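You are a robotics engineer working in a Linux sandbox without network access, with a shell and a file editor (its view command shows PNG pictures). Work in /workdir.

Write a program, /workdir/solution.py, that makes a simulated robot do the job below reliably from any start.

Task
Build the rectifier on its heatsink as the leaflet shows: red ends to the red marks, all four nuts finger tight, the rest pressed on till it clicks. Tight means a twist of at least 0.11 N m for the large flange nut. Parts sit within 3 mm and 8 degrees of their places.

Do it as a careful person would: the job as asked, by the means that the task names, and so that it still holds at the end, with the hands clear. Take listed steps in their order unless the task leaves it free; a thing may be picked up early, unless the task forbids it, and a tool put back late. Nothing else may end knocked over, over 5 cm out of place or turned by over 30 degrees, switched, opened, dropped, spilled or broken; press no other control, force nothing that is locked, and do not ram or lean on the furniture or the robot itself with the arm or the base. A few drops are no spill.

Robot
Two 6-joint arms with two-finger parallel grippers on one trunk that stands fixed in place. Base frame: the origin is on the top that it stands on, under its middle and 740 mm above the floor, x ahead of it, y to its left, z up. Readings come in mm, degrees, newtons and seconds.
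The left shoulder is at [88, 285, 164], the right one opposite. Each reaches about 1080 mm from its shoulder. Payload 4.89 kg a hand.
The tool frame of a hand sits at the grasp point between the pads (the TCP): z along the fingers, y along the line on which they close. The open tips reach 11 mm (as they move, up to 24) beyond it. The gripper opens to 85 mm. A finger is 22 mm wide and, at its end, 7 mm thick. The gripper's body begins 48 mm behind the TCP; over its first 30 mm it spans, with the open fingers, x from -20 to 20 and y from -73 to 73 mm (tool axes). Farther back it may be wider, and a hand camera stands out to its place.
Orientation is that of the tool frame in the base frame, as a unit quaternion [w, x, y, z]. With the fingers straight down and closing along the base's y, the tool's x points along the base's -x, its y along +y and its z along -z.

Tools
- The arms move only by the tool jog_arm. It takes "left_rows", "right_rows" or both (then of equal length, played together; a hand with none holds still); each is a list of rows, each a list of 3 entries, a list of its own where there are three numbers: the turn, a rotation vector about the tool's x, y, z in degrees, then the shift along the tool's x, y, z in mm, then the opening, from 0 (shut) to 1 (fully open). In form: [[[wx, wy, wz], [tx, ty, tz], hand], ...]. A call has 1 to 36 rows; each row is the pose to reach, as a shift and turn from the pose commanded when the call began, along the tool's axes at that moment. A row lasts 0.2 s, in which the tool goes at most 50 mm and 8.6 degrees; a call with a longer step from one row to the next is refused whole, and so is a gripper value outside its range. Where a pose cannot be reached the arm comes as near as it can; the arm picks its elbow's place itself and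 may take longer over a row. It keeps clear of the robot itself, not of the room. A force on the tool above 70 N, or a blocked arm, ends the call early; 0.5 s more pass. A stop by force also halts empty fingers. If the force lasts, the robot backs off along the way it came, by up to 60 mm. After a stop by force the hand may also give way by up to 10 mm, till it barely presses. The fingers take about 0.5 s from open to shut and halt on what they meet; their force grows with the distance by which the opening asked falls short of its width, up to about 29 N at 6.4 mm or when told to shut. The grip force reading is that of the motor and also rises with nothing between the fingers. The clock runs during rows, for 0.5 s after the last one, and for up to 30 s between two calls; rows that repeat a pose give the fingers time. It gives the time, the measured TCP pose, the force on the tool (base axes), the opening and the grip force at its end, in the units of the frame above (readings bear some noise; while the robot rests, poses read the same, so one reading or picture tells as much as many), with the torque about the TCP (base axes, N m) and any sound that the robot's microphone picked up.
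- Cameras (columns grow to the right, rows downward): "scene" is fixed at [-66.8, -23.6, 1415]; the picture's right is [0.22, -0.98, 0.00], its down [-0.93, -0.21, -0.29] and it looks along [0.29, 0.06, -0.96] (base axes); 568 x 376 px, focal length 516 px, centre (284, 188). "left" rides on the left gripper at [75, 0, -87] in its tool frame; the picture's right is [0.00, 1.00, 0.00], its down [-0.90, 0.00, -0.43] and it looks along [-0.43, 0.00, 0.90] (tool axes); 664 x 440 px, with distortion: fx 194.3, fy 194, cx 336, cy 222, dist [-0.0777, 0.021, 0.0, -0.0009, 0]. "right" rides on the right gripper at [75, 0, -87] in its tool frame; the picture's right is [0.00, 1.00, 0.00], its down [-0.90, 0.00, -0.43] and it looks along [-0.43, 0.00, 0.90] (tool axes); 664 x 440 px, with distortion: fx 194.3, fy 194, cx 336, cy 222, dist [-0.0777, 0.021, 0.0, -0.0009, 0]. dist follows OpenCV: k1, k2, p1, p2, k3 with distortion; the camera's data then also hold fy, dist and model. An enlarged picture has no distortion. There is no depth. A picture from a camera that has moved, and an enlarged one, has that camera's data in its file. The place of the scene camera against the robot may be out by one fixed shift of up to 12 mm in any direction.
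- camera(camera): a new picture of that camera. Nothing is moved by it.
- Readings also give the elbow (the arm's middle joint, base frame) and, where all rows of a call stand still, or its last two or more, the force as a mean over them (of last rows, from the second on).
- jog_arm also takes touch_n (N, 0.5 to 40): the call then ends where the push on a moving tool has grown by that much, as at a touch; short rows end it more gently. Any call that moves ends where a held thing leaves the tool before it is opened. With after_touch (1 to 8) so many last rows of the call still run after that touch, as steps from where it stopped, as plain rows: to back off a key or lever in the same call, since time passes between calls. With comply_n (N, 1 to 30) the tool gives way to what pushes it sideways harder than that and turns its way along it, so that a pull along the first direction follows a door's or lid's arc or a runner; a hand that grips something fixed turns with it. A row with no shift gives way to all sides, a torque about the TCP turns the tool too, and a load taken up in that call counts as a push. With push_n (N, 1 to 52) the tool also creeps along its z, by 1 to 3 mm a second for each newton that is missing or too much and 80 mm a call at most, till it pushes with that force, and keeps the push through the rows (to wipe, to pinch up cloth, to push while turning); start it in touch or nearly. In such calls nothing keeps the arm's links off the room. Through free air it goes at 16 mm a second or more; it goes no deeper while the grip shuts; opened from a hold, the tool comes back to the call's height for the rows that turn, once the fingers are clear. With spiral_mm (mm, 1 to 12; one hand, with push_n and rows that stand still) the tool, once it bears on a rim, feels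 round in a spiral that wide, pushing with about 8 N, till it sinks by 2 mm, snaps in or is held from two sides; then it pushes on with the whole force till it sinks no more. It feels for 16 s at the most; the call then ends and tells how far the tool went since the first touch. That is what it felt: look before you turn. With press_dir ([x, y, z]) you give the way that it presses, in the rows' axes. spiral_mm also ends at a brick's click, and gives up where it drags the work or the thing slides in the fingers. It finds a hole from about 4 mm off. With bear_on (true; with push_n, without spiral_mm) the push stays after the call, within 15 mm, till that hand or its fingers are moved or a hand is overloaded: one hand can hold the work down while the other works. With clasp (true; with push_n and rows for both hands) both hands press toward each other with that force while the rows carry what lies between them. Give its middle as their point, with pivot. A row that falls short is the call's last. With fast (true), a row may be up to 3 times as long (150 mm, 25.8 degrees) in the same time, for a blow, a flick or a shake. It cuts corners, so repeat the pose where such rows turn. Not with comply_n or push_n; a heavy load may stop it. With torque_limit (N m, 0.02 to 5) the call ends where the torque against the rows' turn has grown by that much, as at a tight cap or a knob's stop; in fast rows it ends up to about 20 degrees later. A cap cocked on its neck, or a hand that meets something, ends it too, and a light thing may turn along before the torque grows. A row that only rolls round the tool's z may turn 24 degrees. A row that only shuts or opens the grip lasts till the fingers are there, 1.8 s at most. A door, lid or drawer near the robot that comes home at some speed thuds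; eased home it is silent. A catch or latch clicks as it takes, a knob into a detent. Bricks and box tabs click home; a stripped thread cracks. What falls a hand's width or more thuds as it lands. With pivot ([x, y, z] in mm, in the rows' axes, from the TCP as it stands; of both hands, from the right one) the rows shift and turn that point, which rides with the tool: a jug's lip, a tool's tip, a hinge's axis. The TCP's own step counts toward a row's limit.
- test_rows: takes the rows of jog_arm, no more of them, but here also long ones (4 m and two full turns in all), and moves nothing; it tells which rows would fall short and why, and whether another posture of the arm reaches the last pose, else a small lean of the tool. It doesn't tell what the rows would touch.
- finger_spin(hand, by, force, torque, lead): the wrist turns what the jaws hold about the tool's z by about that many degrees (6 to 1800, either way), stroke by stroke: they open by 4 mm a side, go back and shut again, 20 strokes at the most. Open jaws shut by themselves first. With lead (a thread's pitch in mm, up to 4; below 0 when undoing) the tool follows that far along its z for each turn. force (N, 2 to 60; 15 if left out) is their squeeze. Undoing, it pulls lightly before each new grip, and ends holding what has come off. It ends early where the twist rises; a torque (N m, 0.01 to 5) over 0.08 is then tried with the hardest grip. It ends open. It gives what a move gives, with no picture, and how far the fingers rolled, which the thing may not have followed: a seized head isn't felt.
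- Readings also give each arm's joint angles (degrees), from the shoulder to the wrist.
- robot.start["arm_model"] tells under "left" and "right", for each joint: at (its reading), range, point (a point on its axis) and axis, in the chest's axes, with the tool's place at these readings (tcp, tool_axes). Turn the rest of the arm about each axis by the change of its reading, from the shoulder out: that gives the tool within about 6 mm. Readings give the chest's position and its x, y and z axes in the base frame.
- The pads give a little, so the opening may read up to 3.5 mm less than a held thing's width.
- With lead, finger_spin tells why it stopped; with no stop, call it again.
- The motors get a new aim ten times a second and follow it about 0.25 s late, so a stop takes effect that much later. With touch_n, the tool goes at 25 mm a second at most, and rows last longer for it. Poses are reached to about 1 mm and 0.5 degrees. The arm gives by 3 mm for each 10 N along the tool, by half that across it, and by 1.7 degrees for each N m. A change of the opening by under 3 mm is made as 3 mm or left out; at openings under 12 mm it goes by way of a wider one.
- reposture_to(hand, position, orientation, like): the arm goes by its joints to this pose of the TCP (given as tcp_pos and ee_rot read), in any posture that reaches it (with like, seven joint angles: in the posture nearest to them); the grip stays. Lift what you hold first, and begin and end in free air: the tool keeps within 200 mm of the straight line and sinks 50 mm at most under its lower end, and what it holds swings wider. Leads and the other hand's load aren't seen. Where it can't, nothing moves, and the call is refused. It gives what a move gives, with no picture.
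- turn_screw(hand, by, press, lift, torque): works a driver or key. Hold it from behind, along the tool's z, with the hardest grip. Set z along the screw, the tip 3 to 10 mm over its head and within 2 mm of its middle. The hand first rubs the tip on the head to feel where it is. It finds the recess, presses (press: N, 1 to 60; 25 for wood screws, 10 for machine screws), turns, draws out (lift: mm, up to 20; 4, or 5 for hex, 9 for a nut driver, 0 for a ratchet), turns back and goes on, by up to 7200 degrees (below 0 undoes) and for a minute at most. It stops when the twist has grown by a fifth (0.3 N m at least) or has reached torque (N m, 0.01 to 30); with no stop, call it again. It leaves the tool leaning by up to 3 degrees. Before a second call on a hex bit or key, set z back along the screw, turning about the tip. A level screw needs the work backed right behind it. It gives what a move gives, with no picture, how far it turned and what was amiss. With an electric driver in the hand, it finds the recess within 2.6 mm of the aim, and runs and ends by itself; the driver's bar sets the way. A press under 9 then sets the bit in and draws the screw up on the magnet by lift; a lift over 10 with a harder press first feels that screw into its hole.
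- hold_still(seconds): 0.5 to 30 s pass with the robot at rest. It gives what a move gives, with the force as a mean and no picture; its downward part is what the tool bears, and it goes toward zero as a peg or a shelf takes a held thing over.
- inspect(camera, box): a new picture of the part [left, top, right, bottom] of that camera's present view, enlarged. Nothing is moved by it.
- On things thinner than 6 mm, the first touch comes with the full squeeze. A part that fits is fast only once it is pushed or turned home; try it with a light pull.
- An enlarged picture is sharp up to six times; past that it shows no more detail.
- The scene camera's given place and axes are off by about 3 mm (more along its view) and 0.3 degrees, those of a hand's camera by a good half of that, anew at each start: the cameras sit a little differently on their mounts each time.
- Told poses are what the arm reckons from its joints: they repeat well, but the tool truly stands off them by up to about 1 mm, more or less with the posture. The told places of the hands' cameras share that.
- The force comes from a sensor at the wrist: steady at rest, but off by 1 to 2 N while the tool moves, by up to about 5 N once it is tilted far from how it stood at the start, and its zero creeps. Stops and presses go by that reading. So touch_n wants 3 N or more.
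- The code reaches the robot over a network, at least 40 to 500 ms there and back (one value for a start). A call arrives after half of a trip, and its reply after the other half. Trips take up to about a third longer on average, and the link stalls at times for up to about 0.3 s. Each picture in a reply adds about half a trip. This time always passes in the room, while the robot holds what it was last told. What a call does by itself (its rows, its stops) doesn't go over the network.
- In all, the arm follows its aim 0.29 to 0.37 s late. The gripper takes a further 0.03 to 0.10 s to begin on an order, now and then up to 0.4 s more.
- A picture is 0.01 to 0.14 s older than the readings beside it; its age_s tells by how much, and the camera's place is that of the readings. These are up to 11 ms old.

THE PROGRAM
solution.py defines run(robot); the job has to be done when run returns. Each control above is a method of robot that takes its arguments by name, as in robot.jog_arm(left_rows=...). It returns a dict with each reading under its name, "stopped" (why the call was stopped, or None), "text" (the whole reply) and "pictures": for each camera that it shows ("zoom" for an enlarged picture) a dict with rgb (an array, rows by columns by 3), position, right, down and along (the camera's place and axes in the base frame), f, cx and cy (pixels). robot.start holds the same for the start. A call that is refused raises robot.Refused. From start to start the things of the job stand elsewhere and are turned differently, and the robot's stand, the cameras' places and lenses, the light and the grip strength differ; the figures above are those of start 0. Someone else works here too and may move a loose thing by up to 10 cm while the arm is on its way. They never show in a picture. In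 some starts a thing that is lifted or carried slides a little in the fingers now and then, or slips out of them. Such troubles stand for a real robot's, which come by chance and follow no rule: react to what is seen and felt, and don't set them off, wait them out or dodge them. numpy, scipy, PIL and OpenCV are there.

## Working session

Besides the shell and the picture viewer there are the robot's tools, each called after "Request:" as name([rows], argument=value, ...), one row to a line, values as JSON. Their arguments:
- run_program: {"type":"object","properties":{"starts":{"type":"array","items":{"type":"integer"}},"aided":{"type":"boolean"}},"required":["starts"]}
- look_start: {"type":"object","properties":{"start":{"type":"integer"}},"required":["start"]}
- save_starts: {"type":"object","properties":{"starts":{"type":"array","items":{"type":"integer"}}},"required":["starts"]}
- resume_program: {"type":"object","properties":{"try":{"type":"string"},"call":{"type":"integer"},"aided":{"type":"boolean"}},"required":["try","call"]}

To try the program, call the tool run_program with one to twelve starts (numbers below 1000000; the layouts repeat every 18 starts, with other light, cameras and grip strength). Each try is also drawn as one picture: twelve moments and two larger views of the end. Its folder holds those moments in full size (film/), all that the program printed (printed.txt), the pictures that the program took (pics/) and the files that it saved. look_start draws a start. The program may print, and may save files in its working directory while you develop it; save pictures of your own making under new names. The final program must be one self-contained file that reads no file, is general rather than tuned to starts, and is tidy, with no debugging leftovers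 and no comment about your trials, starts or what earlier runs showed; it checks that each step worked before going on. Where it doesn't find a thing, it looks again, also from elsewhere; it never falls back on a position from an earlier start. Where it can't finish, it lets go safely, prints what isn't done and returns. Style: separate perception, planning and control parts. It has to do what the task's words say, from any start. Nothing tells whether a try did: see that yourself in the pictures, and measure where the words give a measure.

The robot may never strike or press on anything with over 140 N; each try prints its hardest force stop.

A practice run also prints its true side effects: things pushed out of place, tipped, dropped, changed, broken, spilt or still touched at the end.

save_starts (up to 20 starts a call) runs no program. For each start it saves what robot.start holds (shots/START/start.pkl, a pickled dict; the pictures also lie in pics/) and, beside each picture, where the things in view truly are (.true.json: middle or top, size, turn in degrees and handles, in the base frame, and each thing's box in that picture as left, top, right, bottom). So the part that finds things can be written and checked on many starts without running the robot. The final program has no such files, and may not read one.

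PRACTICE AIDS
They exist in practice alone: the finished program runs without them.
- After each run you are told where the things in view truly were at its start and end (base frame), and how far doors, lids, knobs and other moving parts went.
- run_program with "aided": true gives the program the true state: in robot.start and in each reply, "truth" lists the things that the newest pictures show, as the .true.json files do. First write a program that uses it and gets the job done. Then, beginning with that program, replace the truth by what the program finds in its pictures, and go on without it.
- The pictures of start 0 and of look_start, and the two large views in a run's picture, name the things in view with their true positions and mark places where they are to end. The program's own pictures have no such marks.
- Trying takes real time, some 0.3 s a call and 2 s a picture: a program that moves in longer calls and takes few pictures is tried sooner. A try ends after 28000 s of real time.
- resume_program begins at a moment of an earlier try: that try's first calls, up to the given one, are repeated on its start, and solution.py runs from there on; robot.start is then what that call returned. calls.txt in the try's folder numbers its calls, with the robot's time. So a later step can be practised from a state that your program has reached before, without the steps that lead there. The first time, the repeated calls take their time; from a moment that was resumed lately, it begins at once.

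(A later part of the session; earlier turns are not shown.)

```bash
cd /workdir; ls; wc -l src/* dev/*; cat src/00_head.py src/10_shapes.py src/12_parts.py
```

```text
dev
pics
runs
shots
solution.py
src
start0
v
      82 src/00_head.py
     156 src/10_shapes.py
     203 src/12_parts.py
     137 src/20_view.py
      84 src/22_fit.py
      67 src/24_plan.py
     279 src/26_find.py
      59 src/27_measure.py
     109 src/27_search.py
      80 src/28_bench.py
     110 src/30_kinematics.py
     151 src/32_space.py
     237 src/34_moves.py
      49 src/36_lookout.py
     200 src/40_control.py
      66 src/42_crew.py
     418 src/50_job.py
       1 dev/_resume.py
      77 dev/base.py
   22713 dev/bound.pkl
     186 dev/bound2.pkl
       7 dev/build.py
      26 dev/c1.py
      31 dev/c2.py
       8 dev/cache_0.pkl
      10 dev/cache_1.pkl
       5 dev/cache_10.pkl
       6 dev/cache_11.pkl
       3 dev/cache_12.pkl
       3 dev/cache_13.pkl
       3 dev/cache_14.pkl
       5 dev/cache_15.pkl
       6 dev/cache_16.pkl
       3 dev/cache_17.pkl
       7 dev/cache_2.pkl
       7 dev/cache_3.pkl
       3 dev/cache_4.pkl
       1 dev/cache_5.pkl
       5 dev/cache_6.pkl
       4 dev/cache_7.pkl
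       7 dev/cache_8.pkl
       5 dev/cache_9.pkl
   25578 dev/cols.pkl
      27 dev/e1.py
      25 dev/e2.py
      13 dev/e3.py
      21 dev/e4.py
      13 dev/e5.py
      13 dev/e6.py
       7 dev/ed.py
     140 dev/exp.py
       1 dev/fit1.pkl
      30 dev/h_drop.py
      24 dev/h_nut.py
     109 dev/lib.py
       6 dev/m1.py
      15 dev/ml.py
      13 dev/mont.py
      12 dev/nuts.py
      52 dev/p1.py
      21 dev/p2.py
       7 dev/q1.py
      15 dev/q2.py
      22 dev/q3.py
       5 dev/q4.py
      30 dev/q5.py
       6 dev/res.py
      22 dev/s1.py
      13 dev/slides.py
      10 dev/sv.py
      26 dev/t1.py
       8 dev/t2.py
      32 dev/t3.py
      21 dev/t4.py
      27 dev/t5.py
      12 dev/t6.py
      11 dev/t7.py
      16 dev/t8.py
      82 dev/trace.py
      20 dev/truth.py
      12 dev/tv.py
      34 dev/x1.py
      34 dev/x1b.py
   52204 total
"""Builds the welder's rectifier on its heatsink, in the order of the leaflet.

Lengths are in mm, angles in degrees, poses are 4 x 4 matrices in the base frame.
The file has five parts: shapes, perception, planning, control and the job itself.
"""
import contextlib
import copy
import functools
import itertools
import math
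import re

import cv2
import numpy as np
from scipy.spatial import ConvexHull
from scipy.spatial.distance import cdist
from scipy.spatial.transform import Rotation

X, Y, Z = np.eye(3)


class Setback(Exception):
    """A step did not work out; the job may try it again. The weight tells how much that speaks
    against the pose of the arm: with 1 another pose is better, with 2 this one is of no use."""

    def __init__(self, message, weight=0):
        super().__init__(message)
        self.weight = weight


def unit(v):
    v = np.asarray(v, float)
    return v / np.linalg.norm(v, axis=-1, keepdims=True)


def turn(vector):
    """Rotation matrix of a rotation vector in degrees."""
    return Rotation.from_rotvec(np.asarray(vector, float), degrees=True).as_matrix()


def turn_vector(matrix):
    return Rotation.from_matrix(matrix[:3, :3]).as_rotvec(degrees=True)


def pose(position=(0, 0, 0), rotation=None):
    result = np.eye(4)
    result[:3, 3] = position
    if rotation is not None:
        result[:3, :3] = rotation
    return result


def inverse(frame):
    return pose(-frame[:3, :3].T @ frame[:3, 3], frame[:3, :3].T)


def apply(frame, points):
    return np.asarray(points, float) @ frame[:3, :3].T + frame[:3, 3]


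def shifted(frame, offset):
    return pose(frame[:3, 3] + offset, frame[:3, :3])


def angle_between(a, b):
    return math.degrees(math.acos(np.clip(unit(a) @ unit(b), -1, 1)))


def wrap(angle, period=360.0):
    return (angle + period / 2) % period - period / 2


def heading(vector):
    return math.degrees(math.atan2(vector[1], vector[0]))


def gap(a, b):
    """Distance and angle between two poses."""
    return (np.linalg.norm(a[:3, 3] - b[:3, 3]),
            np.linalg.norm(turn_vector(a[:3, :3].T @ b[:3, :3])))


# ======================================================================================
# Shapes: the parts as convex solids, flat marks and holes
# ======================================================================================

class Solid:
    """A convex solid of one colour, with its faces and edges."""

    def __init__(self, points, colour, drawn=True):
        self.points, self.colour, self.drawn = np.asarray(points, float), colour, drawn
        planes = []
        for plane in ConvexHull(self.points).equations:
            if not any(np.abs(plane - known).max() < 1e-4 for known in planes):
                planes.append(plane)
        self.planes = np.array(planes)
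        self.faces, sides = [], {}
        for number, plane in enumerate(self.planes):
            corners = np.flatnonzero(np.abs(self.points @ plane[:3] + plane[3]) < 1e-3)
            spokes = self.points[corners] - self.points[corners].mean(0)
            across = np.cross(plane[:3], spokes[0])
            corners = corners[np.argsort(np.arctan2(spokes @ across, spokes @ spokes[0]))]
            self.faces.append(corners)
            for a, b in zip(corners, np.roll(corners, -1)):
                sides.setdefault((min(a, b), max(a, b)), []).append(number)
        self.edges = [(a, b, *pair) for (a, b), pair in sides.items() if len(pair) == 2]

    def placed(self, frame):
        return Solid(apply(frame, self.points), self.colour, self.drawn)

    def hides(self, points, eye):
        """Which of the points lie behind this solid, seen from the eye."""
        depth = points @ self.planes[:, :3].T + self.planes[:, 3] + 0.04
        slope = (self.planes[:, :3] @ eye + self.planes[:, 3] + 0.04) - depth
        crossing = -depth / np.where(np.abs(slope) < 1e-9, 1e-9, slope)
        enter = np.where(slope < 0, crossing, 0).max(1)
        leave = np.where(slope >= 0, crossing, 1).min(1)
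        return enter < leave


class Mark:
    """A convex outline on a face that looks up (or down); with a depth, the rim of a hole."""

    def __init__(self, outline, z, colour=None, depth=0.0, facing=1):
        self.points = np.c_[outline, np.full(len(outline), float(z))]
        self.colour, self.depth, self.normal = colour, depth, facing * Z

    def placed(self, frame):
        points = apply(frame, self.points)
        return Mark(points[:, :2], points[0, 2], self.colour, self.depth, self.normal[2])

    def shows(self, points, eye):
        """Which points at the bottom of the hole are seen through its mouth."""
        share = (self.points[0, 2] - points[:, 2]) / (eye[2] - points[:, 2])
        through = points[:, :2] + share[:, None] * (eye[:2] - points[:, :2])
        corner = self.points[:, :2]
        side = np.roll(corner, -1, 0) - corner
        inward = unit(np.c_[-side[:, 1], side[:, 0]])
        return (through @ inward.T - (corner * inward).sum(1)).min(1) > 0.15


def block(xs, ys, zs, colour, bevel=0.0, drawn=True):
    middle = np.array([np.mean(xs), np.mean(ys), np.mean(zs)])
    half = np.abs([xs[1] - xs[0], ys[1] - ys[0], zs[1] - zs[0]]) / 2
    signs = np.array(list(itertools.product((-1, 1), repeat=3)))
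    halves = [half - bevel * (1 - axis) for axis in np.eye(3)] if bevel else [half]
    return Solid(np.vstack([middle + signs * h for h in halves]), colour, drawn)


def circle(radius, x=0.0, y=0.0, sides=24):
    angles = np.arange(sides) * 2 * np.pi / sides
    return np.c_[x + radius * np.cos(angles), y + radius * np.sin(angles)]


def oblong(width, length, x=0.0, y=0.0):
    return np.array([[-1, -1], [1, -1], [1, 1], [-1, 1]]) * [width / 2, length / 2] + [x, y]


def turned(profile, colour, x=0.0, y=0.0, sides=24):
    """A solid of revolution from (radius, height) pairs."""
    return Solid(np.vstack([np.c_[circle(r, x, y, sides), np.full(sides, z)]
                            for r, z in profile]), colour)


class Shape:
    """Solids and marks in one frame, with points sampled along all their edges."""

    def __init__(self, solids, marks=(), spacing=1.5):
        self.solids, self.marks = list(solids), list(marks)
        corners, edges = [], []
        for solid in self.solids:
            first = len(corners)
            corners.extend(solid.points)
            if solid.drawn:
                edges += [(first + a, first + b, solid.planes[f, :3], solid.planes[g, :3], -1)
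                          for a, b, f, g in solid.edges]
        for number, mark in enumerate(self.marks):
            for sunk in {0.0, mark.depth}:
                first, count = len(corners), len(mark.points)
                corners.extend(mark.points - sunk * mark.normal)
                edges += [(first + k, first + (k + 1) % count, mark.normal, mark.normal,
                           number if sunk else -1) for k in range(count)]
        self.corners = np.array(corners)
        samples = []
        for a, b, *rest in edges:
            count = max(1, round(np.linalg.norm(self.corners[a] - self.corners[b]) / spacing))
            samples += [(a, b, (k + 0.5) / count, *rest) for k in range(count)]
        self.start, self.end, self.share, self.left, self.right, self.hole = (
            np.array(column) for column in zip(*samples))
        run = self.corners[self.end] - self.corners[self.start]
        self.points = self.corners[self.start] + self.share[:, None] * run
        self.tangents = unit(run)
        self.sharp = ((self.left * self.right).sum(1) < 0.9) | np.all(self.left == self.right, 1)
        self.hull = self.corners[ConvexHull(self.corners).vertices]
        self.low, self.high = self.hull.min(0), self.hull.max(0)
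        self.middle = (self.low + self.high) / 2
        self.radius = np.linalg.norm(self.hull - self.middle, axis=1).max()
        self.planes = np.vstack([solid.planes for solid in self.solids])
        self.firsts = np.cumsum([0] + [len(solid.planes) for solid in self.solids[:-1]])

    def distance(self, points, far):
        """About how near the nearest of the points comes (below 0: inside), at most `far`."""
        points = points[((points > self.low - far) & (points < self.high + far)).all(1)]
        if not len(points):
            return far
        heights = points @ self.planes[:, :3].T + self.planes[:, 3]
        return min(far, np.maximum.reduceat(heights, self.firsts, axis=1).min())

    def hides(self, points, eye):
        hidden = np.zeros(len(points), bool)
        for solid in self.solids:
            hidden |= solid.hides(points, eye)
        return hidden

    def visible(self, eye):
        """Numbers of the edge samples that can be seen from the eye (in the shape's frame)."""
        sight = unit(eye - self.points)
        left, right = (self.left * sight).sum(1) > 0.02, (self.right * sight).sum(1) > 0.02
        seen = np.flatnonzero(np.where(self.sharp, left | right, left ^ right)
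                              & (np.abs((self.tangents * sight).sum(1)) < 0.97))
        tested = self.points[seen]
        clear = np.ones(len(seen), bool)
        for number in set(self.hole[seen]) - {-1}:
            inside, mark = self.hole[seen] == number, self.marks[number]
            clear[inside] = mark.shows(tested[inside], eye)
            tested[inside] += mark.depth * mark.normal
        return seen[clear & ~self.hides(tested, eye)]


def shape_gap(first, first_pose, second, second_pose, far=10.0):
    """The distance between two shapes, at most `far`."""
    between = inverse(first_pose) @ second_pose
    if np.linalg.norm(apply(between, second.middle) - first.middle) > first.radius + second.radius + far:
        return far
    return min(first.distance(apply(between, second.points), far),
               second.distance(apply(inverse(between), first.points), far))


def module_shape():
    solids = [block((-17, 17), (-47, 47), (0, 5), None),
              block((-17, 17), (-33, 33), (5, 25), "black", 2.0),
              block((-17.1, 17.1), (-33.4, -30.6), (12, 24.2), "red", 0.6)]
    holes = []
    for side in (-1, 1):
        solids += [block((-10.9, 10.9), (side * 11.1, side * 28.9), (25, 25.8), "brass"),
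                   turned([(4, 25.8), (4, 34.6), (3.05, 36.5)], "brass", 0, side * 20, 16),
                   block((side * 16.5, side * 17.05), (-16.2, 24.2), (8.5, 21), None)]
        holes.append(Mark(circle(2.85, 0, side * 41, 16), 5, depth=5))
    return Shape(solids, holes, 2.0)


def link_shape(sleeve):
    tab = [(67 + x * thick, y * wide, z) for x in (-1, 1) for y in (-1, 1)
           for thick, wide, z in ((1.5, 10, 18), (1.5, 10, 40.3), (0.3, 8.6, 42.3))]
    return Shape([block((-70, 45), (-10, 10), (0, 3), "copper"),
                  block((45, 63.5), (-10.4, 10.4), (0, 3.2), sleeve),
                  block((63.5, 70.5), (-12, 12), (0, 18), sleeve, 1.0),
                  Solid(tab, "copper")],
                 [Mark(circle(4.55, x, 0, 20), z, "hole", 3, facing)
                  for x in LINK_HOLES for z, facing in ((3, 1), (0, -1))], 2.0)


def capacitor_shape():
    foot = [(x * (7 - cut), y * (15.5 - cut), z) for x in (-1, 1) for y in (-1, 1)
            for cut, z in ((1.0, 0), (0, 1.3), (0, 9))]
    return Shape([Solid(foot, "yellow"), block((-7, 7), (-15.5, 15.5), (7, 25.8), "yellow", 2.0)],
                 spacing=1.2)


def switch_shape():
    return Shape([turned([(7.2, 0), (8, 1.2), (8, 6.8)], None),
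                  turned([(8, 6.8), (8, 17.8), (7, 19)], "white"),
                  turned([(2.55, 19), (2.55, 19.3)], "red", sides=16)], spacing=1.2)


def nut_shape():
    return Shape([turned([(8.8, 0), (8.8, 1.1), (6.4, 2.4)], "steel"),
                  turned([(7.52, 1.5), (7.52, 11)], "steel", sides=6)],
                 [Mark(circle(4.15, sides=16), 11, "hole"),
                  Mark(circle(4.15, sides=16), 0, "hole", facing=-1)], 1.0)


def boot_shape():
    return Shape([block((-6, 6), (-13.8, 13.8), (0, 24.5), "red"),
                  block((-6, 6), (-13.9, 13.9), (24.5, 27.5), "red", 0.8)], spacing=1.2)


def sensor_shape():
    clips = [block((-6, 6), (side * 13.5, side * 17.5), (15, 17), "white") for side in (-1, 1)]
    return Shape([block((-11, 11), (-19, 19), (0, 15), "blue")] + clips,
                 [Mark(oblong(3.6, 20.6), 15, "hole")], 1.2)


def heatsink_shape():
    """In its frame z = 0 is the top face, and the red marks lie toward -y."""
    solids = [block((-99.1, 99.1), (-64.1, 64.1), (-4, 0), None),
              block((-88.55, -67.45), (-55.05, -16.95), (0, 8), None),
              block((66, 90), (23, 47), (0, 6), None)]
    marks = [Mark(oblong(14.4, 31.4, -78, -36), 8, depth=8), Mark(circle(8.2, 78, 35), 6, depth=6)]
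    for x in (-36, 36):
        marks += [Mark(oblong(24, 8, x, -57), 0.05, "red"), Mark(oblong(31, 70, x), 0.05)]
        solids += [turned([(2.6, 0), (2.6, 8), (1.05, 11)], None, x, y, 8) for y in (-41, 41)]
    return Shape(solids, marks, 2.5)


def rest_shape():
    return Shape([block((-51, -39), (-50, 50), (0, 14), "wood"),
                  block((39, 51), (-50, 50), (0, 14), "wood"),
                  block((-39, 39), (-12, 12), (0, 4), "wood")], spacing=3.0)


FULL_OPENING = 85.0


def tip_reach(width):
    """How far the finger tips reach beyond the TCP at an opening."""
    return 25.0 - 57.15 * (1 - math.sqrt(1 - ((width / 2 - 5.6) / 57.15) ** 2))


def pads_shape(width):
    """The two finger pads at an opening, in the tool's frame."""
    tip, inner = tip_reach(width), width / 2 + 0.1
    outline = ((11, tip - 37.3), (11, tip - 3.4), (8.4, tip))
    return Shape([Solid([(k * x, side * (inner + y), z) for x, z in outline for k in (-1, 1)
                         for y in layer], None)
                  for side in (-1, 1) for layer in ((0, 1.56), (1.56, 6.6))], spacing=1.2)


@functools.lru_cache(maxsize=None)
def hand_shape(width):
    """The whole gripper with its camera at an opening, in the tool's frame."""
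    tip, inner = tip_reach(width), width / 2
    solids = [block((-20, 20), (-42, 42), (-105, -48), None),
              block((-56, 38), (-38, 38), (-150, -82), None),
              block((38, 98), (-21, 21), (-126, -84), None)]
    for side in (-1, 1):
        linkage = ((12, inner, tip - 38), (12, inner + 16, tip - 38), (13, inner + 32, tip - 43),
                   (19.5, 63 + width / 8, tip - 92), (19.5, 7, -80), (19.5, inner, tip - 48))
        solids += [block((-11, 11), (side * inner, side * (inner + 6.7)), (tip - 38, tip), None),
                   block((-8, 8), (side * (inner + 6), side * (inner + 13.5)), (tip - 38, tip - 6), None),
                   Solid([(k * x, side * y, z) for x, y, z in linkage for k in (-1, 1)], None)]
    return Shape(solids, spacing=5.0)


class Grip:
    """Where a part can be pinched: the line of closing, the width there, and the patch for the
    pads to cover, given by its middle, half its length and half its height."""

    def __init__(self, axis, width, middle, half_length, half_height):
        self.axis, self.width, self.middle = unit(axis), width, np.array(middle, float)
        steps = np.linspace(-1, 1, 7)
        self.patch = self.middle + np.array([a * half_length * np.cross(Z, self.axis) + b * half_height * Z
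                                             for a in steps for b in steps])


def round_grips(width, height, half_height):
    return [Grip(turn(Z * angle) @ X, width, (0, 0, height), 0, half_height) for angle in range(0, 180, 30)]


class Kind:
    """A kind of part, found by a patch of its `colour` of some least area and width. `period` is
    the turn about its z after which it looks the same (0: any), `ups` are the directions in its
    frame that can point up when it lies on the bench. The best grips come first."""

    def __init__(self, name, shape, colour, least_patch, period, grips=(), ups=(Z,), count=1):
        self.name, self.shape, self.colour, self.period = name, shape, colour, period
        self.least_area, self.least_width = least_patch
        self.grips, self.ups, self.count = grips, ups, count
        self.round = period < 90
        self.unsteady = colour == "copper"


LINK_HOLES = (-54.0, 18.0)
LINK_GRIPS = (Grip(X, 3.0, (67, 0, 30), 8, 10), Grip(Y, 24.0, (67, 0, 10), 3, 7))
LINK_UPS = (Z, unit((0.018, 1, 0)), unit((0.018, -1, 0)), unit((0.28, 0, -1)))
BOX_UPS = (Z, X, Y, -Z)

MODULE = Kind("diode module", module_shape(), "black", (200, 4), 360,
              (Grip(X, 34.0, (0, 0, 15), 8, 8), Grip(Y, 66.4, (0, 0, 17), 8, 6),
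               Grip(X, 34.0, (0, 16, 15), 8, 8), Grip(X, 34.0, (0, -16, 15), 8, 8)),
              (Z, X, -X, unit((0.69, 0, -0.72)), unit((-0.69, 0, -0.72))), count=2)
CAPACITOR = Kind("snubber capacitor", capacitor_shape(), "yellow", (120, 0), 180,
                 (Grip(Y, 31.0, (0, 0, 17.5), 5, 6.5), Grip(X, 14.0, (0, 0, 17.5), 8, 6.5)), BOX_UPS)
SWITCH = Kind("thermal switch", switch_shape(), "white", (50, 0), 0, round_grips(16.0, 13.2, 4.5),
              (Z, X, -Z))
BLACK_LINK, RED_LINK = (Kind(sleeve + " sleeved link", link_shape(sleeve), "copper", (200, 0), 360,
                             LINK_GRIPS, LINK_UPS) for sleeve in ("black", "red"))
NUT = Kind("large flange nut", nut_shape(), "steel", (40, 0), 60, round_grips(15.0, 7.2, 3.6),
           (Z, unit((0, 1, -0.23)), -Z), count=4)
BOOT = Kind("terminal boot", boot_shape(), "red", (120, 0), 180,
            (Grip(Y, 27.6, (0, 0, 16), 5, 8), Grip(X, 12.0, (0, 0, 16), 8, 8)), BOX_UPS)
SENSOR = Kind("current sensor", sensor_shape(), "blue", (120, 0), 180,
              (Grip(Y, 38.0, (0, 0, 8.5), 8, 6), Grip(X, 22.0, (0, 0, 8.5), 8, 6)), BOX_UPS)
LINK_REST = Kind("link rest", rest_shape(), "wood", (500, 0), 180)
KINDS = (BLACK_LINK, RED_LINK, MODULE, LINK_REST, CAPACITOR, SENSOR, BOOT, SWITCH, NUT)

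HEATSINK = heatsink_shape()
HEATSINK_TOP = 46.0
HEATSINK_BODY = Shape([block((-106, 106), (-75, 75), (-HEATSINK_TOP, -22), None),
                       block((-100, 100), (-65, 65), (-22, 0), None)] + HEATSINK.solids[1:],
                      spacing=6.0)
LEAFLET_WIDTH = 420.0
LEAFLET = Shape([Solid([(x * LEAFLET_WIDTH / 2, y, z) for x in (-1, 1)
                        for y, z in ((0, 0), (153, 265), (193, 0))], None)], spacing=20.0)
PAD_TOP, LINK_THICKNESS, COLLAR_TOP, STUD_TOP, PITCH = 25.8, 3.0, 18.0, 36.5, 1.25


class Step:
    """One part to fit: its place in the heatsink's frame, how it is made fast there, and how far
    above that place it first meets the work. `press` is the height of the face to press on."""

    def __init__(self, name, kind, place, fastening, entry, press=None):
        self.name, self.kind, self.place = name, kind, place
        self.fastening, self.entry, self.press = fastening, entry, press


RED_PLACE, BLACK_PLACE = pose((18, -20, PAD_TOP)), pose((-18, 20, PAD_TOP), turn(Z * 180))
ON_TAB, NUT_SEAT = pose((67, 0, COLLAR_TOP)), PAD_TOP + LINK_THICKNESS
STEPS = (Step("first diode module", MODULE, pose((36, 0, 0)), "click", 11.0, 25.0),
         Step("second diode module", MODULE, pose((-36, 0, 0)), "click", 11.0, 25.0),
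         Step("snubber capacitor", CAPACITOR, pose((-78, -36, 0)), "click", 8.0, 25.8),
         Step("thermal switch", SWITCH, pose((78, 35, 0)), "click", 6.0, 19.3),
         Step("red link", RED_LINK, RED_PLACE, "lay", STUD_TOP - PAD_TOP),
         Step("black link", BLACK_LINK, BLACK_PLACE, "lay", STUD_TOP - PAD_TOP),
         *(Step(f"nut {number}", NUT, pose((x, y, NUT_SEAT)), "screw", STUD_TOP - NUT_SEAT)
           for number, (x, y) in enumerate(((36, -20), (-36, 20), (-36, -20), (36, 20)), 1)),
         Step("terminal boot", BOOT, RED_PLACE @ ON_TAB, "click", 24.3, 27.5),
         Step("current sensor", SENSOR, BLACK_PLACE @ ON_TAB, "click", 24.3, 15.0))


@functools.lru_cache(maxsize=None)
def assembly_shape(count):
    """The heatsink with the parts of the first steps, but for the nuts, whose turn is unknown."""
    solids, marks = list(HEATSINK.solids), list(HEATSINK.marks)
    for step in STEPS[:count]:
        if step.kind is not NUT:
            solids += [solid.placed(step.place) for solid in step.kind.shape.solids]
            marks += [mark.placed(step.place) for mark in step.kind.shape.marks]
    return Shape(solids, marks, 2.0)
```

```bash
cd /workdir; cat src/50_job.py
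```

```text
# ======================================================================================
# The job
# ======================================================================================

FIRST_LOOKS = (("right", -40), ("left", 240), ("right", -180), ("left", 80))
ATTEMPTS, LOOKS = 20, 9
PUSH, FIRM_PUSH, TIGHT = 28.0, 40.0, 0.18
MISHAPS = (Setback, ArithmeticError, LookupError, ValueError, cv2.error)


class Progress:
    """How far the part of a step has come: whether it is `laid` in its place and `fast` there,
    and how often it has been pressed or turned anew."""

    def __init__(self):
        self.laid, self.fast, self.efforts = False, False, 0


class Job:
    """Fits the parts step by step, and checks each before it goes on."""

    def __init__(self, robot):
        self.crew, self.bench, self.progress, self.lookouts = Crew(robot), None, Progress(), []

    @property
    def arm(self):
        return self.crew.arm

    def planner(self):
        self.crew.room = known_room(self.bench)
        return Planner(self.bench, self.crew.linkages, self.arm.side, self.arm.posture)

    def run(self):
        try:
            self.persist("the heatsink", self.find_heatsink)
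            self.persist("the survey", self.survey)
            for step in STEPS[self.bench.done:]:
                self.persist(step.name, functools.partial(self.attempt, step))
                self.bench.done, self.progress = self.bench.done + 1, Progress()
                print(f"{step.name}: done")
        except Setback as setback:
            undone = STEPS[self.bench.done if self.bench else 0:]
            print(f"Giving up ({setback}). Not done: {', '.join(step.name for step in undone)}.")
        self.withdraw()

    def persist(self, name, action):
        """Repeats an action till it tells that it is done."""
        for _ in range(ATTEMPTS):
            try:
                self.recover()
                if action():
                    return
            except MISHAPS as mishap:
                print(f"{name}: {mishap}")
        raise Setback(f"{name} did not work out")

    def recover(self):
        """Leaves the hand empty and in free air."""
        arm = self.arm
        if arm.holding:
            self.put_back()
        elif arm.hold:
            self.bench.lose(arm.hold.kind, apply(arm.load, arm.hold.kind.shape.middle))
            arm.hold = None
        if self.bench:
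            if arm.hand == 0 and arm.width > 1:
                arm.open_to(arm.width + 8)
            self.crew.back_out()

    def withdraw(self):
        for _ in range(4):
            try:
                self.recover()
                self.crew.park()
                return
            except MISHAPS as mishap:
                print(f"While withdrawing: {mishap}")

    # ---- Looking round

    def plan_view(self, low, high, tiles):
        views = [self.arm.look(), *(self.arm.look_at(tile, 6) for tile in tiles)]
        return PlanView(views, low, high, 0.7)

    def find_heatsink(self):
        self.crew.raise_hands()
        for side, y in FIRST_LOOKS:
            self.crew.use(side)
            self.arm.set_opening(FULL_OPENING)
            self.crew.go(pose((275, y, LOOKOUT_HEIGHT), pointing_down(0)))
            plan = self.plan_view(*tiles_over(np.array([(100, y - 340, 0), (500, y + 420, 0)], float), np.ones(2)))
            fit = Finder(plan, self.crew.spheres()).heatsink()
            if fit:
                self.bench = Bench(fit.pose)
                self.take_in(plan)
                return True
        raise Setback("it is not in sight")

    def take_in(self, plan, tumbled=()):
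        """Enters what a plan view shows."""
        bench, spheres = self.bench, self.crew.spheres()
        finder = Finder(plan, spheres, bench.fixtures()[:1 + bench.done])
        bench.leaflet_finder.add(finder)
        bench.leaflet = bench.leaflet_finder.best()
        if bench.leaflet is not None:
            finder.block_out(LEAFLET, bench.leaflet, 3.0)
        finder.keep_to(bench.outline)
        bench.loose = [thing for thing in bench.loose if not finder.misses(thing)]
        for thing in finder.parts([kind for kind in KINDS if bench.left(kind)], tumbled):
            bench.add(thing)
        seen = in_sight(plan, spheres, hand_cover(plan) + bench.fixtures()[:1], bench.cells)
        bench.looks[seen & finder.shows(bench.cells)] += 1

    def look_round(self, tumbled=()):
        """One more look from where most is seen of what is still wanted."""
        lenses = {side: arm.predicted_view for side, arm in self.crew.arms.items()}
        side, tool = best_lookout(self.planner(), lenses, self.lookouts[-8:])
        self.lookouts.append(tool)
        self.crew.use(side)
        self.arm.set_opening(FULL_OPENING)
        self.crew.go(tool)
        seen = in_sight(self.arm.predicted_view(tool), self.crew.spheres(), [], self.bench.cells)
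        self.take_in(self.plan_view(*tiles_over(self.bench.cells[seen], self.bench.wanted()[seen])), tumbled)

    def survey(self):
        """Looks round till all is found, or nearly all of the bench has been seen."""
        bench = self.bench
        for _ in range(LOOKS):
            complete = bench.leaflet is not None and all(len(bench.known(kind)) == kind.count for kind in KINDS)
            if complete or len(self.lookouts) >= 4:
                break
            self.look_round()
        return True

    def find(self, kind):
        """The loose parts of a kind. It looks round first where none is known well, or where
        something has been stirred up."""
        bench = self.bench
        for look in range(LOOKS):
            known = [thing for thing in bench.known(kind) if thing.quality > 0.62 - 0.06 * max(0, look - 1)]
            if known and not (bench.stirred and (look == 0 or look < 3 and len(known) < bench.left(kind))):
                bench.stirred = False
                return [thing for thing in known if thing.quality > known[0].quality - 0.2]
            self.look_round(bench.tumbled | ({kind} if look > 1 else set()))
        raise Setback(f"no {kind.name} is in sight")

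    # ---- Taking and setting down

    def attempt(self, step):
        """Gets on with a step. Tells whether its part is fitted."""
        if not self.progress.laid:
            self.fetch(step)
        return self.progress.laid and (self.progress.fast or self.secure(step))

    def fetch(self, step):
        """Takes a part to its place, or else makes that easier for the next attempt."""
        thing, move = self.choose(self.find(step.kind), step)
        self.approach(thing, move)
        self.look_closely(thing)
        if thing.kind is step.kind:
            thing, move = self.choose([thing], step)
            if thing.kind is not step.kind:
                return
            self.approach(thing, move)
        with self.noting(move.side, thing.pose @ move.hold.tool):
            self.take(thing, move)
        with self.noting(move.side, move.goal @ move.hold.tool):
            if move.final:
                self.install(step, inverse(self.bench.place(step)) @ move.goal)
            else:
                self.set_down(move.goal)

    @contextlib.contextmanager
    def noting(self, side, tool):
        """Notes where an arm fails, so that the next plan goes another way."""
        try:
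            yield
        except Setback as setback:
            self.bench.mishaps += [(side, tool)] * setback.weight
            raise

    def choose(self, things, step):
        planner = self.planner()
        for plan in (planner.direct, planner.relay):
            moves = [(thing, move) for thing in things if (move := plan(thing, step))]
            if moves:
                return min(moves, key=lambda pair: pair[1].cost)
        neighbour, move = planner.clear_away(things[0])
        if move is None:
            self.refute(things[0])
            raise Setback(f"no way to take the {step.kind.name}")
        return neighbour, move

    def refute(self, thing):
        self.bench.remove(thing)
        self.bench.refuted.append((thing.kind, thing.middle))
        self.bench.suspect(thing.middle, 130)

    def approach(self, thing, move):
        with self.noting(move.side, thing.pose @ move.hold.tool):
            self.crew.use(move.side, move.parking)
            self.arm.set_opening(move.opening)
            self.crew.go_before(thing.pose @ move.hold.tool)

    def look_closely(self, thing):
        bench = self.bench
        rivals = [kind for kind in KINDS if kind.colour == thing.kind.colour and bench.left(kind)]
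        tumbled = rivals if thing.kind in bench.tumbled or thing.pose[2, 2] < 0.9 else []
        seen = examine(self.arm.look_at(thing.hull, 35), thing, rivals, tumbled, self.crew.spheres(), bench.fixtures())
        if seen is None or seen.kind is not thing.kind:
            self.refute(thing)
            raise Setback(f"the {thing.kind.name} is not where it was seen")
        thing.pose, thing.quality = seen.pose, max(seen.quality, 0.8)

    def take(self, thing, move):
        arm, hold = self.arm, move.hold
        tool = thing.pose @ hold.tool
        over = tip_reach(move.opening) - apply(inverse(hold.tool), hold.grip.patch)[:, 2].min() + 16
        arm.move(tool @ pose(-Z * over))
        fit = fit_lying(arm.look_at(thing.hull, 6), thing)
        if fit.share < 0.45:
            self.bench.suspect(thing.middle, 130)
            raise Setback(f"the {thing.kind.name} has moved")
        thing.pose = fit.pose
        tool = thing.pose @ hold.tool
        arm.move(tool @ pose(-Z * (over - 4)))
        if arm.feel(tool, 7.0, 5.0) and gap(arm.tool, tool)[0] > 2.5:
            self.bench.suspect(thing.middle, 130)
            raise Setback(f"the fingers met something beside the {thing.kind.name}", 1)
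        arm.open_to(0)
        slip = inverse(tool) @ arm.tool
        arm.hold = Hold(thing.kind, hold.grip, hold.tool @ pose(slip[:3, 3] * (1, 0, 1)))
        if not arm.holding:
            arm.hold = None
            arm.open_to(move.opening)
            raise Setback(f"the fingers did not close on the {thing.kind.name}", 1)
        self.bench.remove(thing)
        self.crew.back_out(40)
        self.check_hold(self.look_at_load())

    def look_at_load(self, also=np.zeros((0, 3)), margin=6):
        arm = self.arm
        return arm.look_at(np.vstack([apply(arm.load, arm.hold.kind.shape.hull), also]), margin)

    def check_hold(self, view):
        """Measures how the part sits in the fingers."""
        arm, hold = self.arm, self.arm.hold
        fit = fit_held(view, hold.kind, inverse(hold.tool))
        if fit.share < 0.3:
            raise Setback(f"the {hold.kind.name} is not seen in the fingers as it should be")
        arm.hold = Hold(hold.kind, hold.grip, inverse(fit.pose) @ view.tool)

    def put_back(self):
        """Lays the part in the hand on a free spot, however it hangs."""
        arm = self.arm
        with contextlib.suppress(Setback):
            self.check_hold(self.look_at_load(margin=20))
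        self.crew.back_out()
        goal = self.planner().unload(arm.side, self.crew.parking, arm.hold, arm.load)
        with self.noting(arm.side, goal @ arm.hold.tool):
            self.set_down(goal, anyway=True)

    def set_down(self, goal, anyway=False):
        """Lowers the part till it touches. Where that comes too early, it lets go only `anyway`."""
        arm, kind, tool = self.arm, self.arm.hold.kind, goal @ self.arm.hold.tool
        self.crew.go_over(tool)
        if not anyway:
            arm.move(shifted(tool, Z * 34))
        arm.feel(shifted(tool, -Z * 6), step=5.0)
        if arm.tool[2, 3] < tool[2, 3] + 9:
            self.bench.loose.append(Thing(kind, goal, 0.95))
        elif anyway:
            self.bench.lose(kind, goal[:3, 3])
        else:
            self.bench.suspect(goal[:3, 3], 100)
            raise Setback("the spot for the part is not free")
        self.let_go()

    def let_go(self):
        arm = self.arm
        width, arm.hold = arm.hold.grip.width, None
        arm.open_to(width + 10)
        self.crew.back_out(60)

    # ---- Fitting

    def install(self, step, variant):
        """Puts the held part in its place; `variant` is its turn there, where that is free."""
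        arm, bench = self.arm, self.bench

        def aim(height):
            return shifted(bench.place(step) @ variant @ arm.hold.tool, Z * height)

        self.crew.go_over(aim(0))
        self.locate_work(arm.look_at(apply(bench.heatsink, HEATSINK.hull)), 4.0)
        self.check_hold(self.look_at_load())
        self.check_upright(step)
        arm.move(aim(step.entry + 6))
        for _ in range(3):
            view = self.look_at_load(apply(bench.place(step), step.kind.shape.hull), 20)
            self.check_hold(view)
            self.locate_work(view, 1.5)
            self.check_upright(step)
            miss = gap(arm.tool, aim(step.entry + 6))
            arm.move(aim(step.entry + 6))
            if miss[0] < 1.5 and miss[1] < 1:
                break
        {"click": self.click_home, "lay": self.lay_on, "screw": self.screw_on}[step.fastening](step, aim)

    def locate_work(self, view, distance):
        arm, bench = self.arm, self.bench
        covers = [(shape, where) for shape, where in bench.fitted() if shape is NUT.shape]
        if arm.hold:
            covers.append((arm.hold.kind.shape, view.tool @ inverse(arm.hold.tool)))
        fit = fit_work(view, bench.done, bench.heatsink, covers, distance)
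        if fit.share > 0.35:
            bench.heatsink = fit.pose
        return fit.share > 0.35

    def check_upright(self, step):
        """A part that has slid far in the fingers has to be taken anew."""
        hold = self.arm.hold
        tip = apply(hold.tool, Z * tip_reach(hold.grip.width)) - hold.grip.middle
        if (angle_between(hold.tool[:3, 2], -Z) > (4 if step.kind is NUT else 10) or tip[2] > 0
                or step.kind is NUT and np.linalg.norm(tip[:2]) > 1.8):
            raise Setback(f"the {step.kind.name} has slid in the fingers")

    def click_home(self, step, aim):
        arm, progress = self.arm, self.progress
        arm.move(aim(step.entry + 3))
        progress.fast = arm.press(PUSH, 3, spiral_mm=3)
        if not progress.fast and (not arm.holding or arm.tool[2, 3] - aim(0)[2, 3] > min(step.entry - 2, 5)):
            raise Setback("it does not go in")
        progress.laid = True
        self.let_go()

    def lay_on(self, step, aim):
        arm = self.arm
        arm.feel(aim(-3), step=2.0)
        if arm.tool[2, 3] - aim(0)[2, 3] > 3.5:
            raise Setback("it does not go over the studs")
        self.progress.laid = True
        self.let_go()

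    def screw_on(self, step, aim):
        """Starts the nut on its thread, and tries that with a light pull before the fingers open."""
        arm = self.arm
        if not arm.feel(aim(step.entry - 4), step=1.5):
            raise Setback("it did not meet the stud")
        arm.twist(45, arm.load[:3, 3], 4.0)
        height = arm.tool[2, 3]
        if not arm.feel(shifted(arm.aim, Z * 5), step=1.0) or arm.tool[2, 3] > height + 1.5:
            raise Setback("its thread did not catch")
        self.progress.laid, arm.hold = True, None
        arm.press(4.0)
        self.tighten(step.entry - 1.2)

    def tighten(self, travel):
        """Spins the nut down. It is fast if the twist rises once it has gone down that far."""
        rolled, stop = 0.0, None
        while not stop and rolled < 360 * (travel + 5) / PITCH:
            angle, stop = self.arm.spin(1800, TIGHT)
            rolled += max(angle, 100)
        self.progress.fast = "torque asked" in (stop or "") and rolled > 360 * travel / PITCH
        if self.arm.width < 19:
            self.arm.open_to(23)
        self.crew.back_out(60)

    def secure(self, step):
        """Looks at a part that is laid in its place, and makes it fast. Tells whether it is."""
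        progress, rise = self.progress, self.check_placed(step)
        if step.fastening == "lay" or step.fastening == "click" and progress.efforts > 1 and rise < 1:
            return True
        progress.efforts += 1
        if step.fastening == "click":
            self.press_home(step)
        else:
            self.turn_anew(step, rise)
        return progress.fast

    def check_placed(self, step):
        """Looks whether the part is in its place. Gives how far it stands above its seat."""
        arm, bench = self.arm, self.bench
        view = arm.look_at(apply(bench.place(step), step.kind.shape.hull), 20)
        self.locate_work(view, 4.0)
        place, middle = bench.place(step), step.kind.shape.middle
        fit = fit_placed(view, step.kind, place, bench.fitted())
        *miss, rise = apply(fit.pose, middle) - apply(place, middle)
        if (fit.share < 0.35 or math.hypot(*miss) > 2.5 or angle_between(fit.pose[:3, 2], Z) > 5
                or rise > (2.5 if step.fastening == "lay" else 8.0)):
            self.progress = Progress()
            bench.lose(step.kind, place[:3, 3])
            raise Setback("it does not sit in its place")
        return rise

    def press_home(self, step):
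        """Presses on the part with the finger tips, astride the tab where that comes through."""
        arm, opening = self.arm, 8 if step.kind is SENSOR else 0
        tool = self.planner().working_pose(arm.side, self.crew.parking, step, step.press, opening)
        arm.set_opening(opening)
        self.crew.go_before(tool)
        arm.move(shifted(tool, Z * 9))
        self.progress.fast = arm.press(FIRM_PUSH, 10)
        self.crew.back_out(60)

    def turn_anew(self, step, rise):
        """Takes a new grip on a nut that stands on its stud, and tightens it."""
        arm, opening = self.arm, 24
        tool = self.planner().working_pose(arm.side, self.crew.parking, step, rise + 4.5, opening)
        arm.set_opening(opening)
        self.crew.go_before(tool)
        arm.move(shifted(tool, Z * 20))
        arm.feel(tool, 7.0)
        self.tighten(rise - 1.2)


def run(robot):
    Job(robot).run()
```

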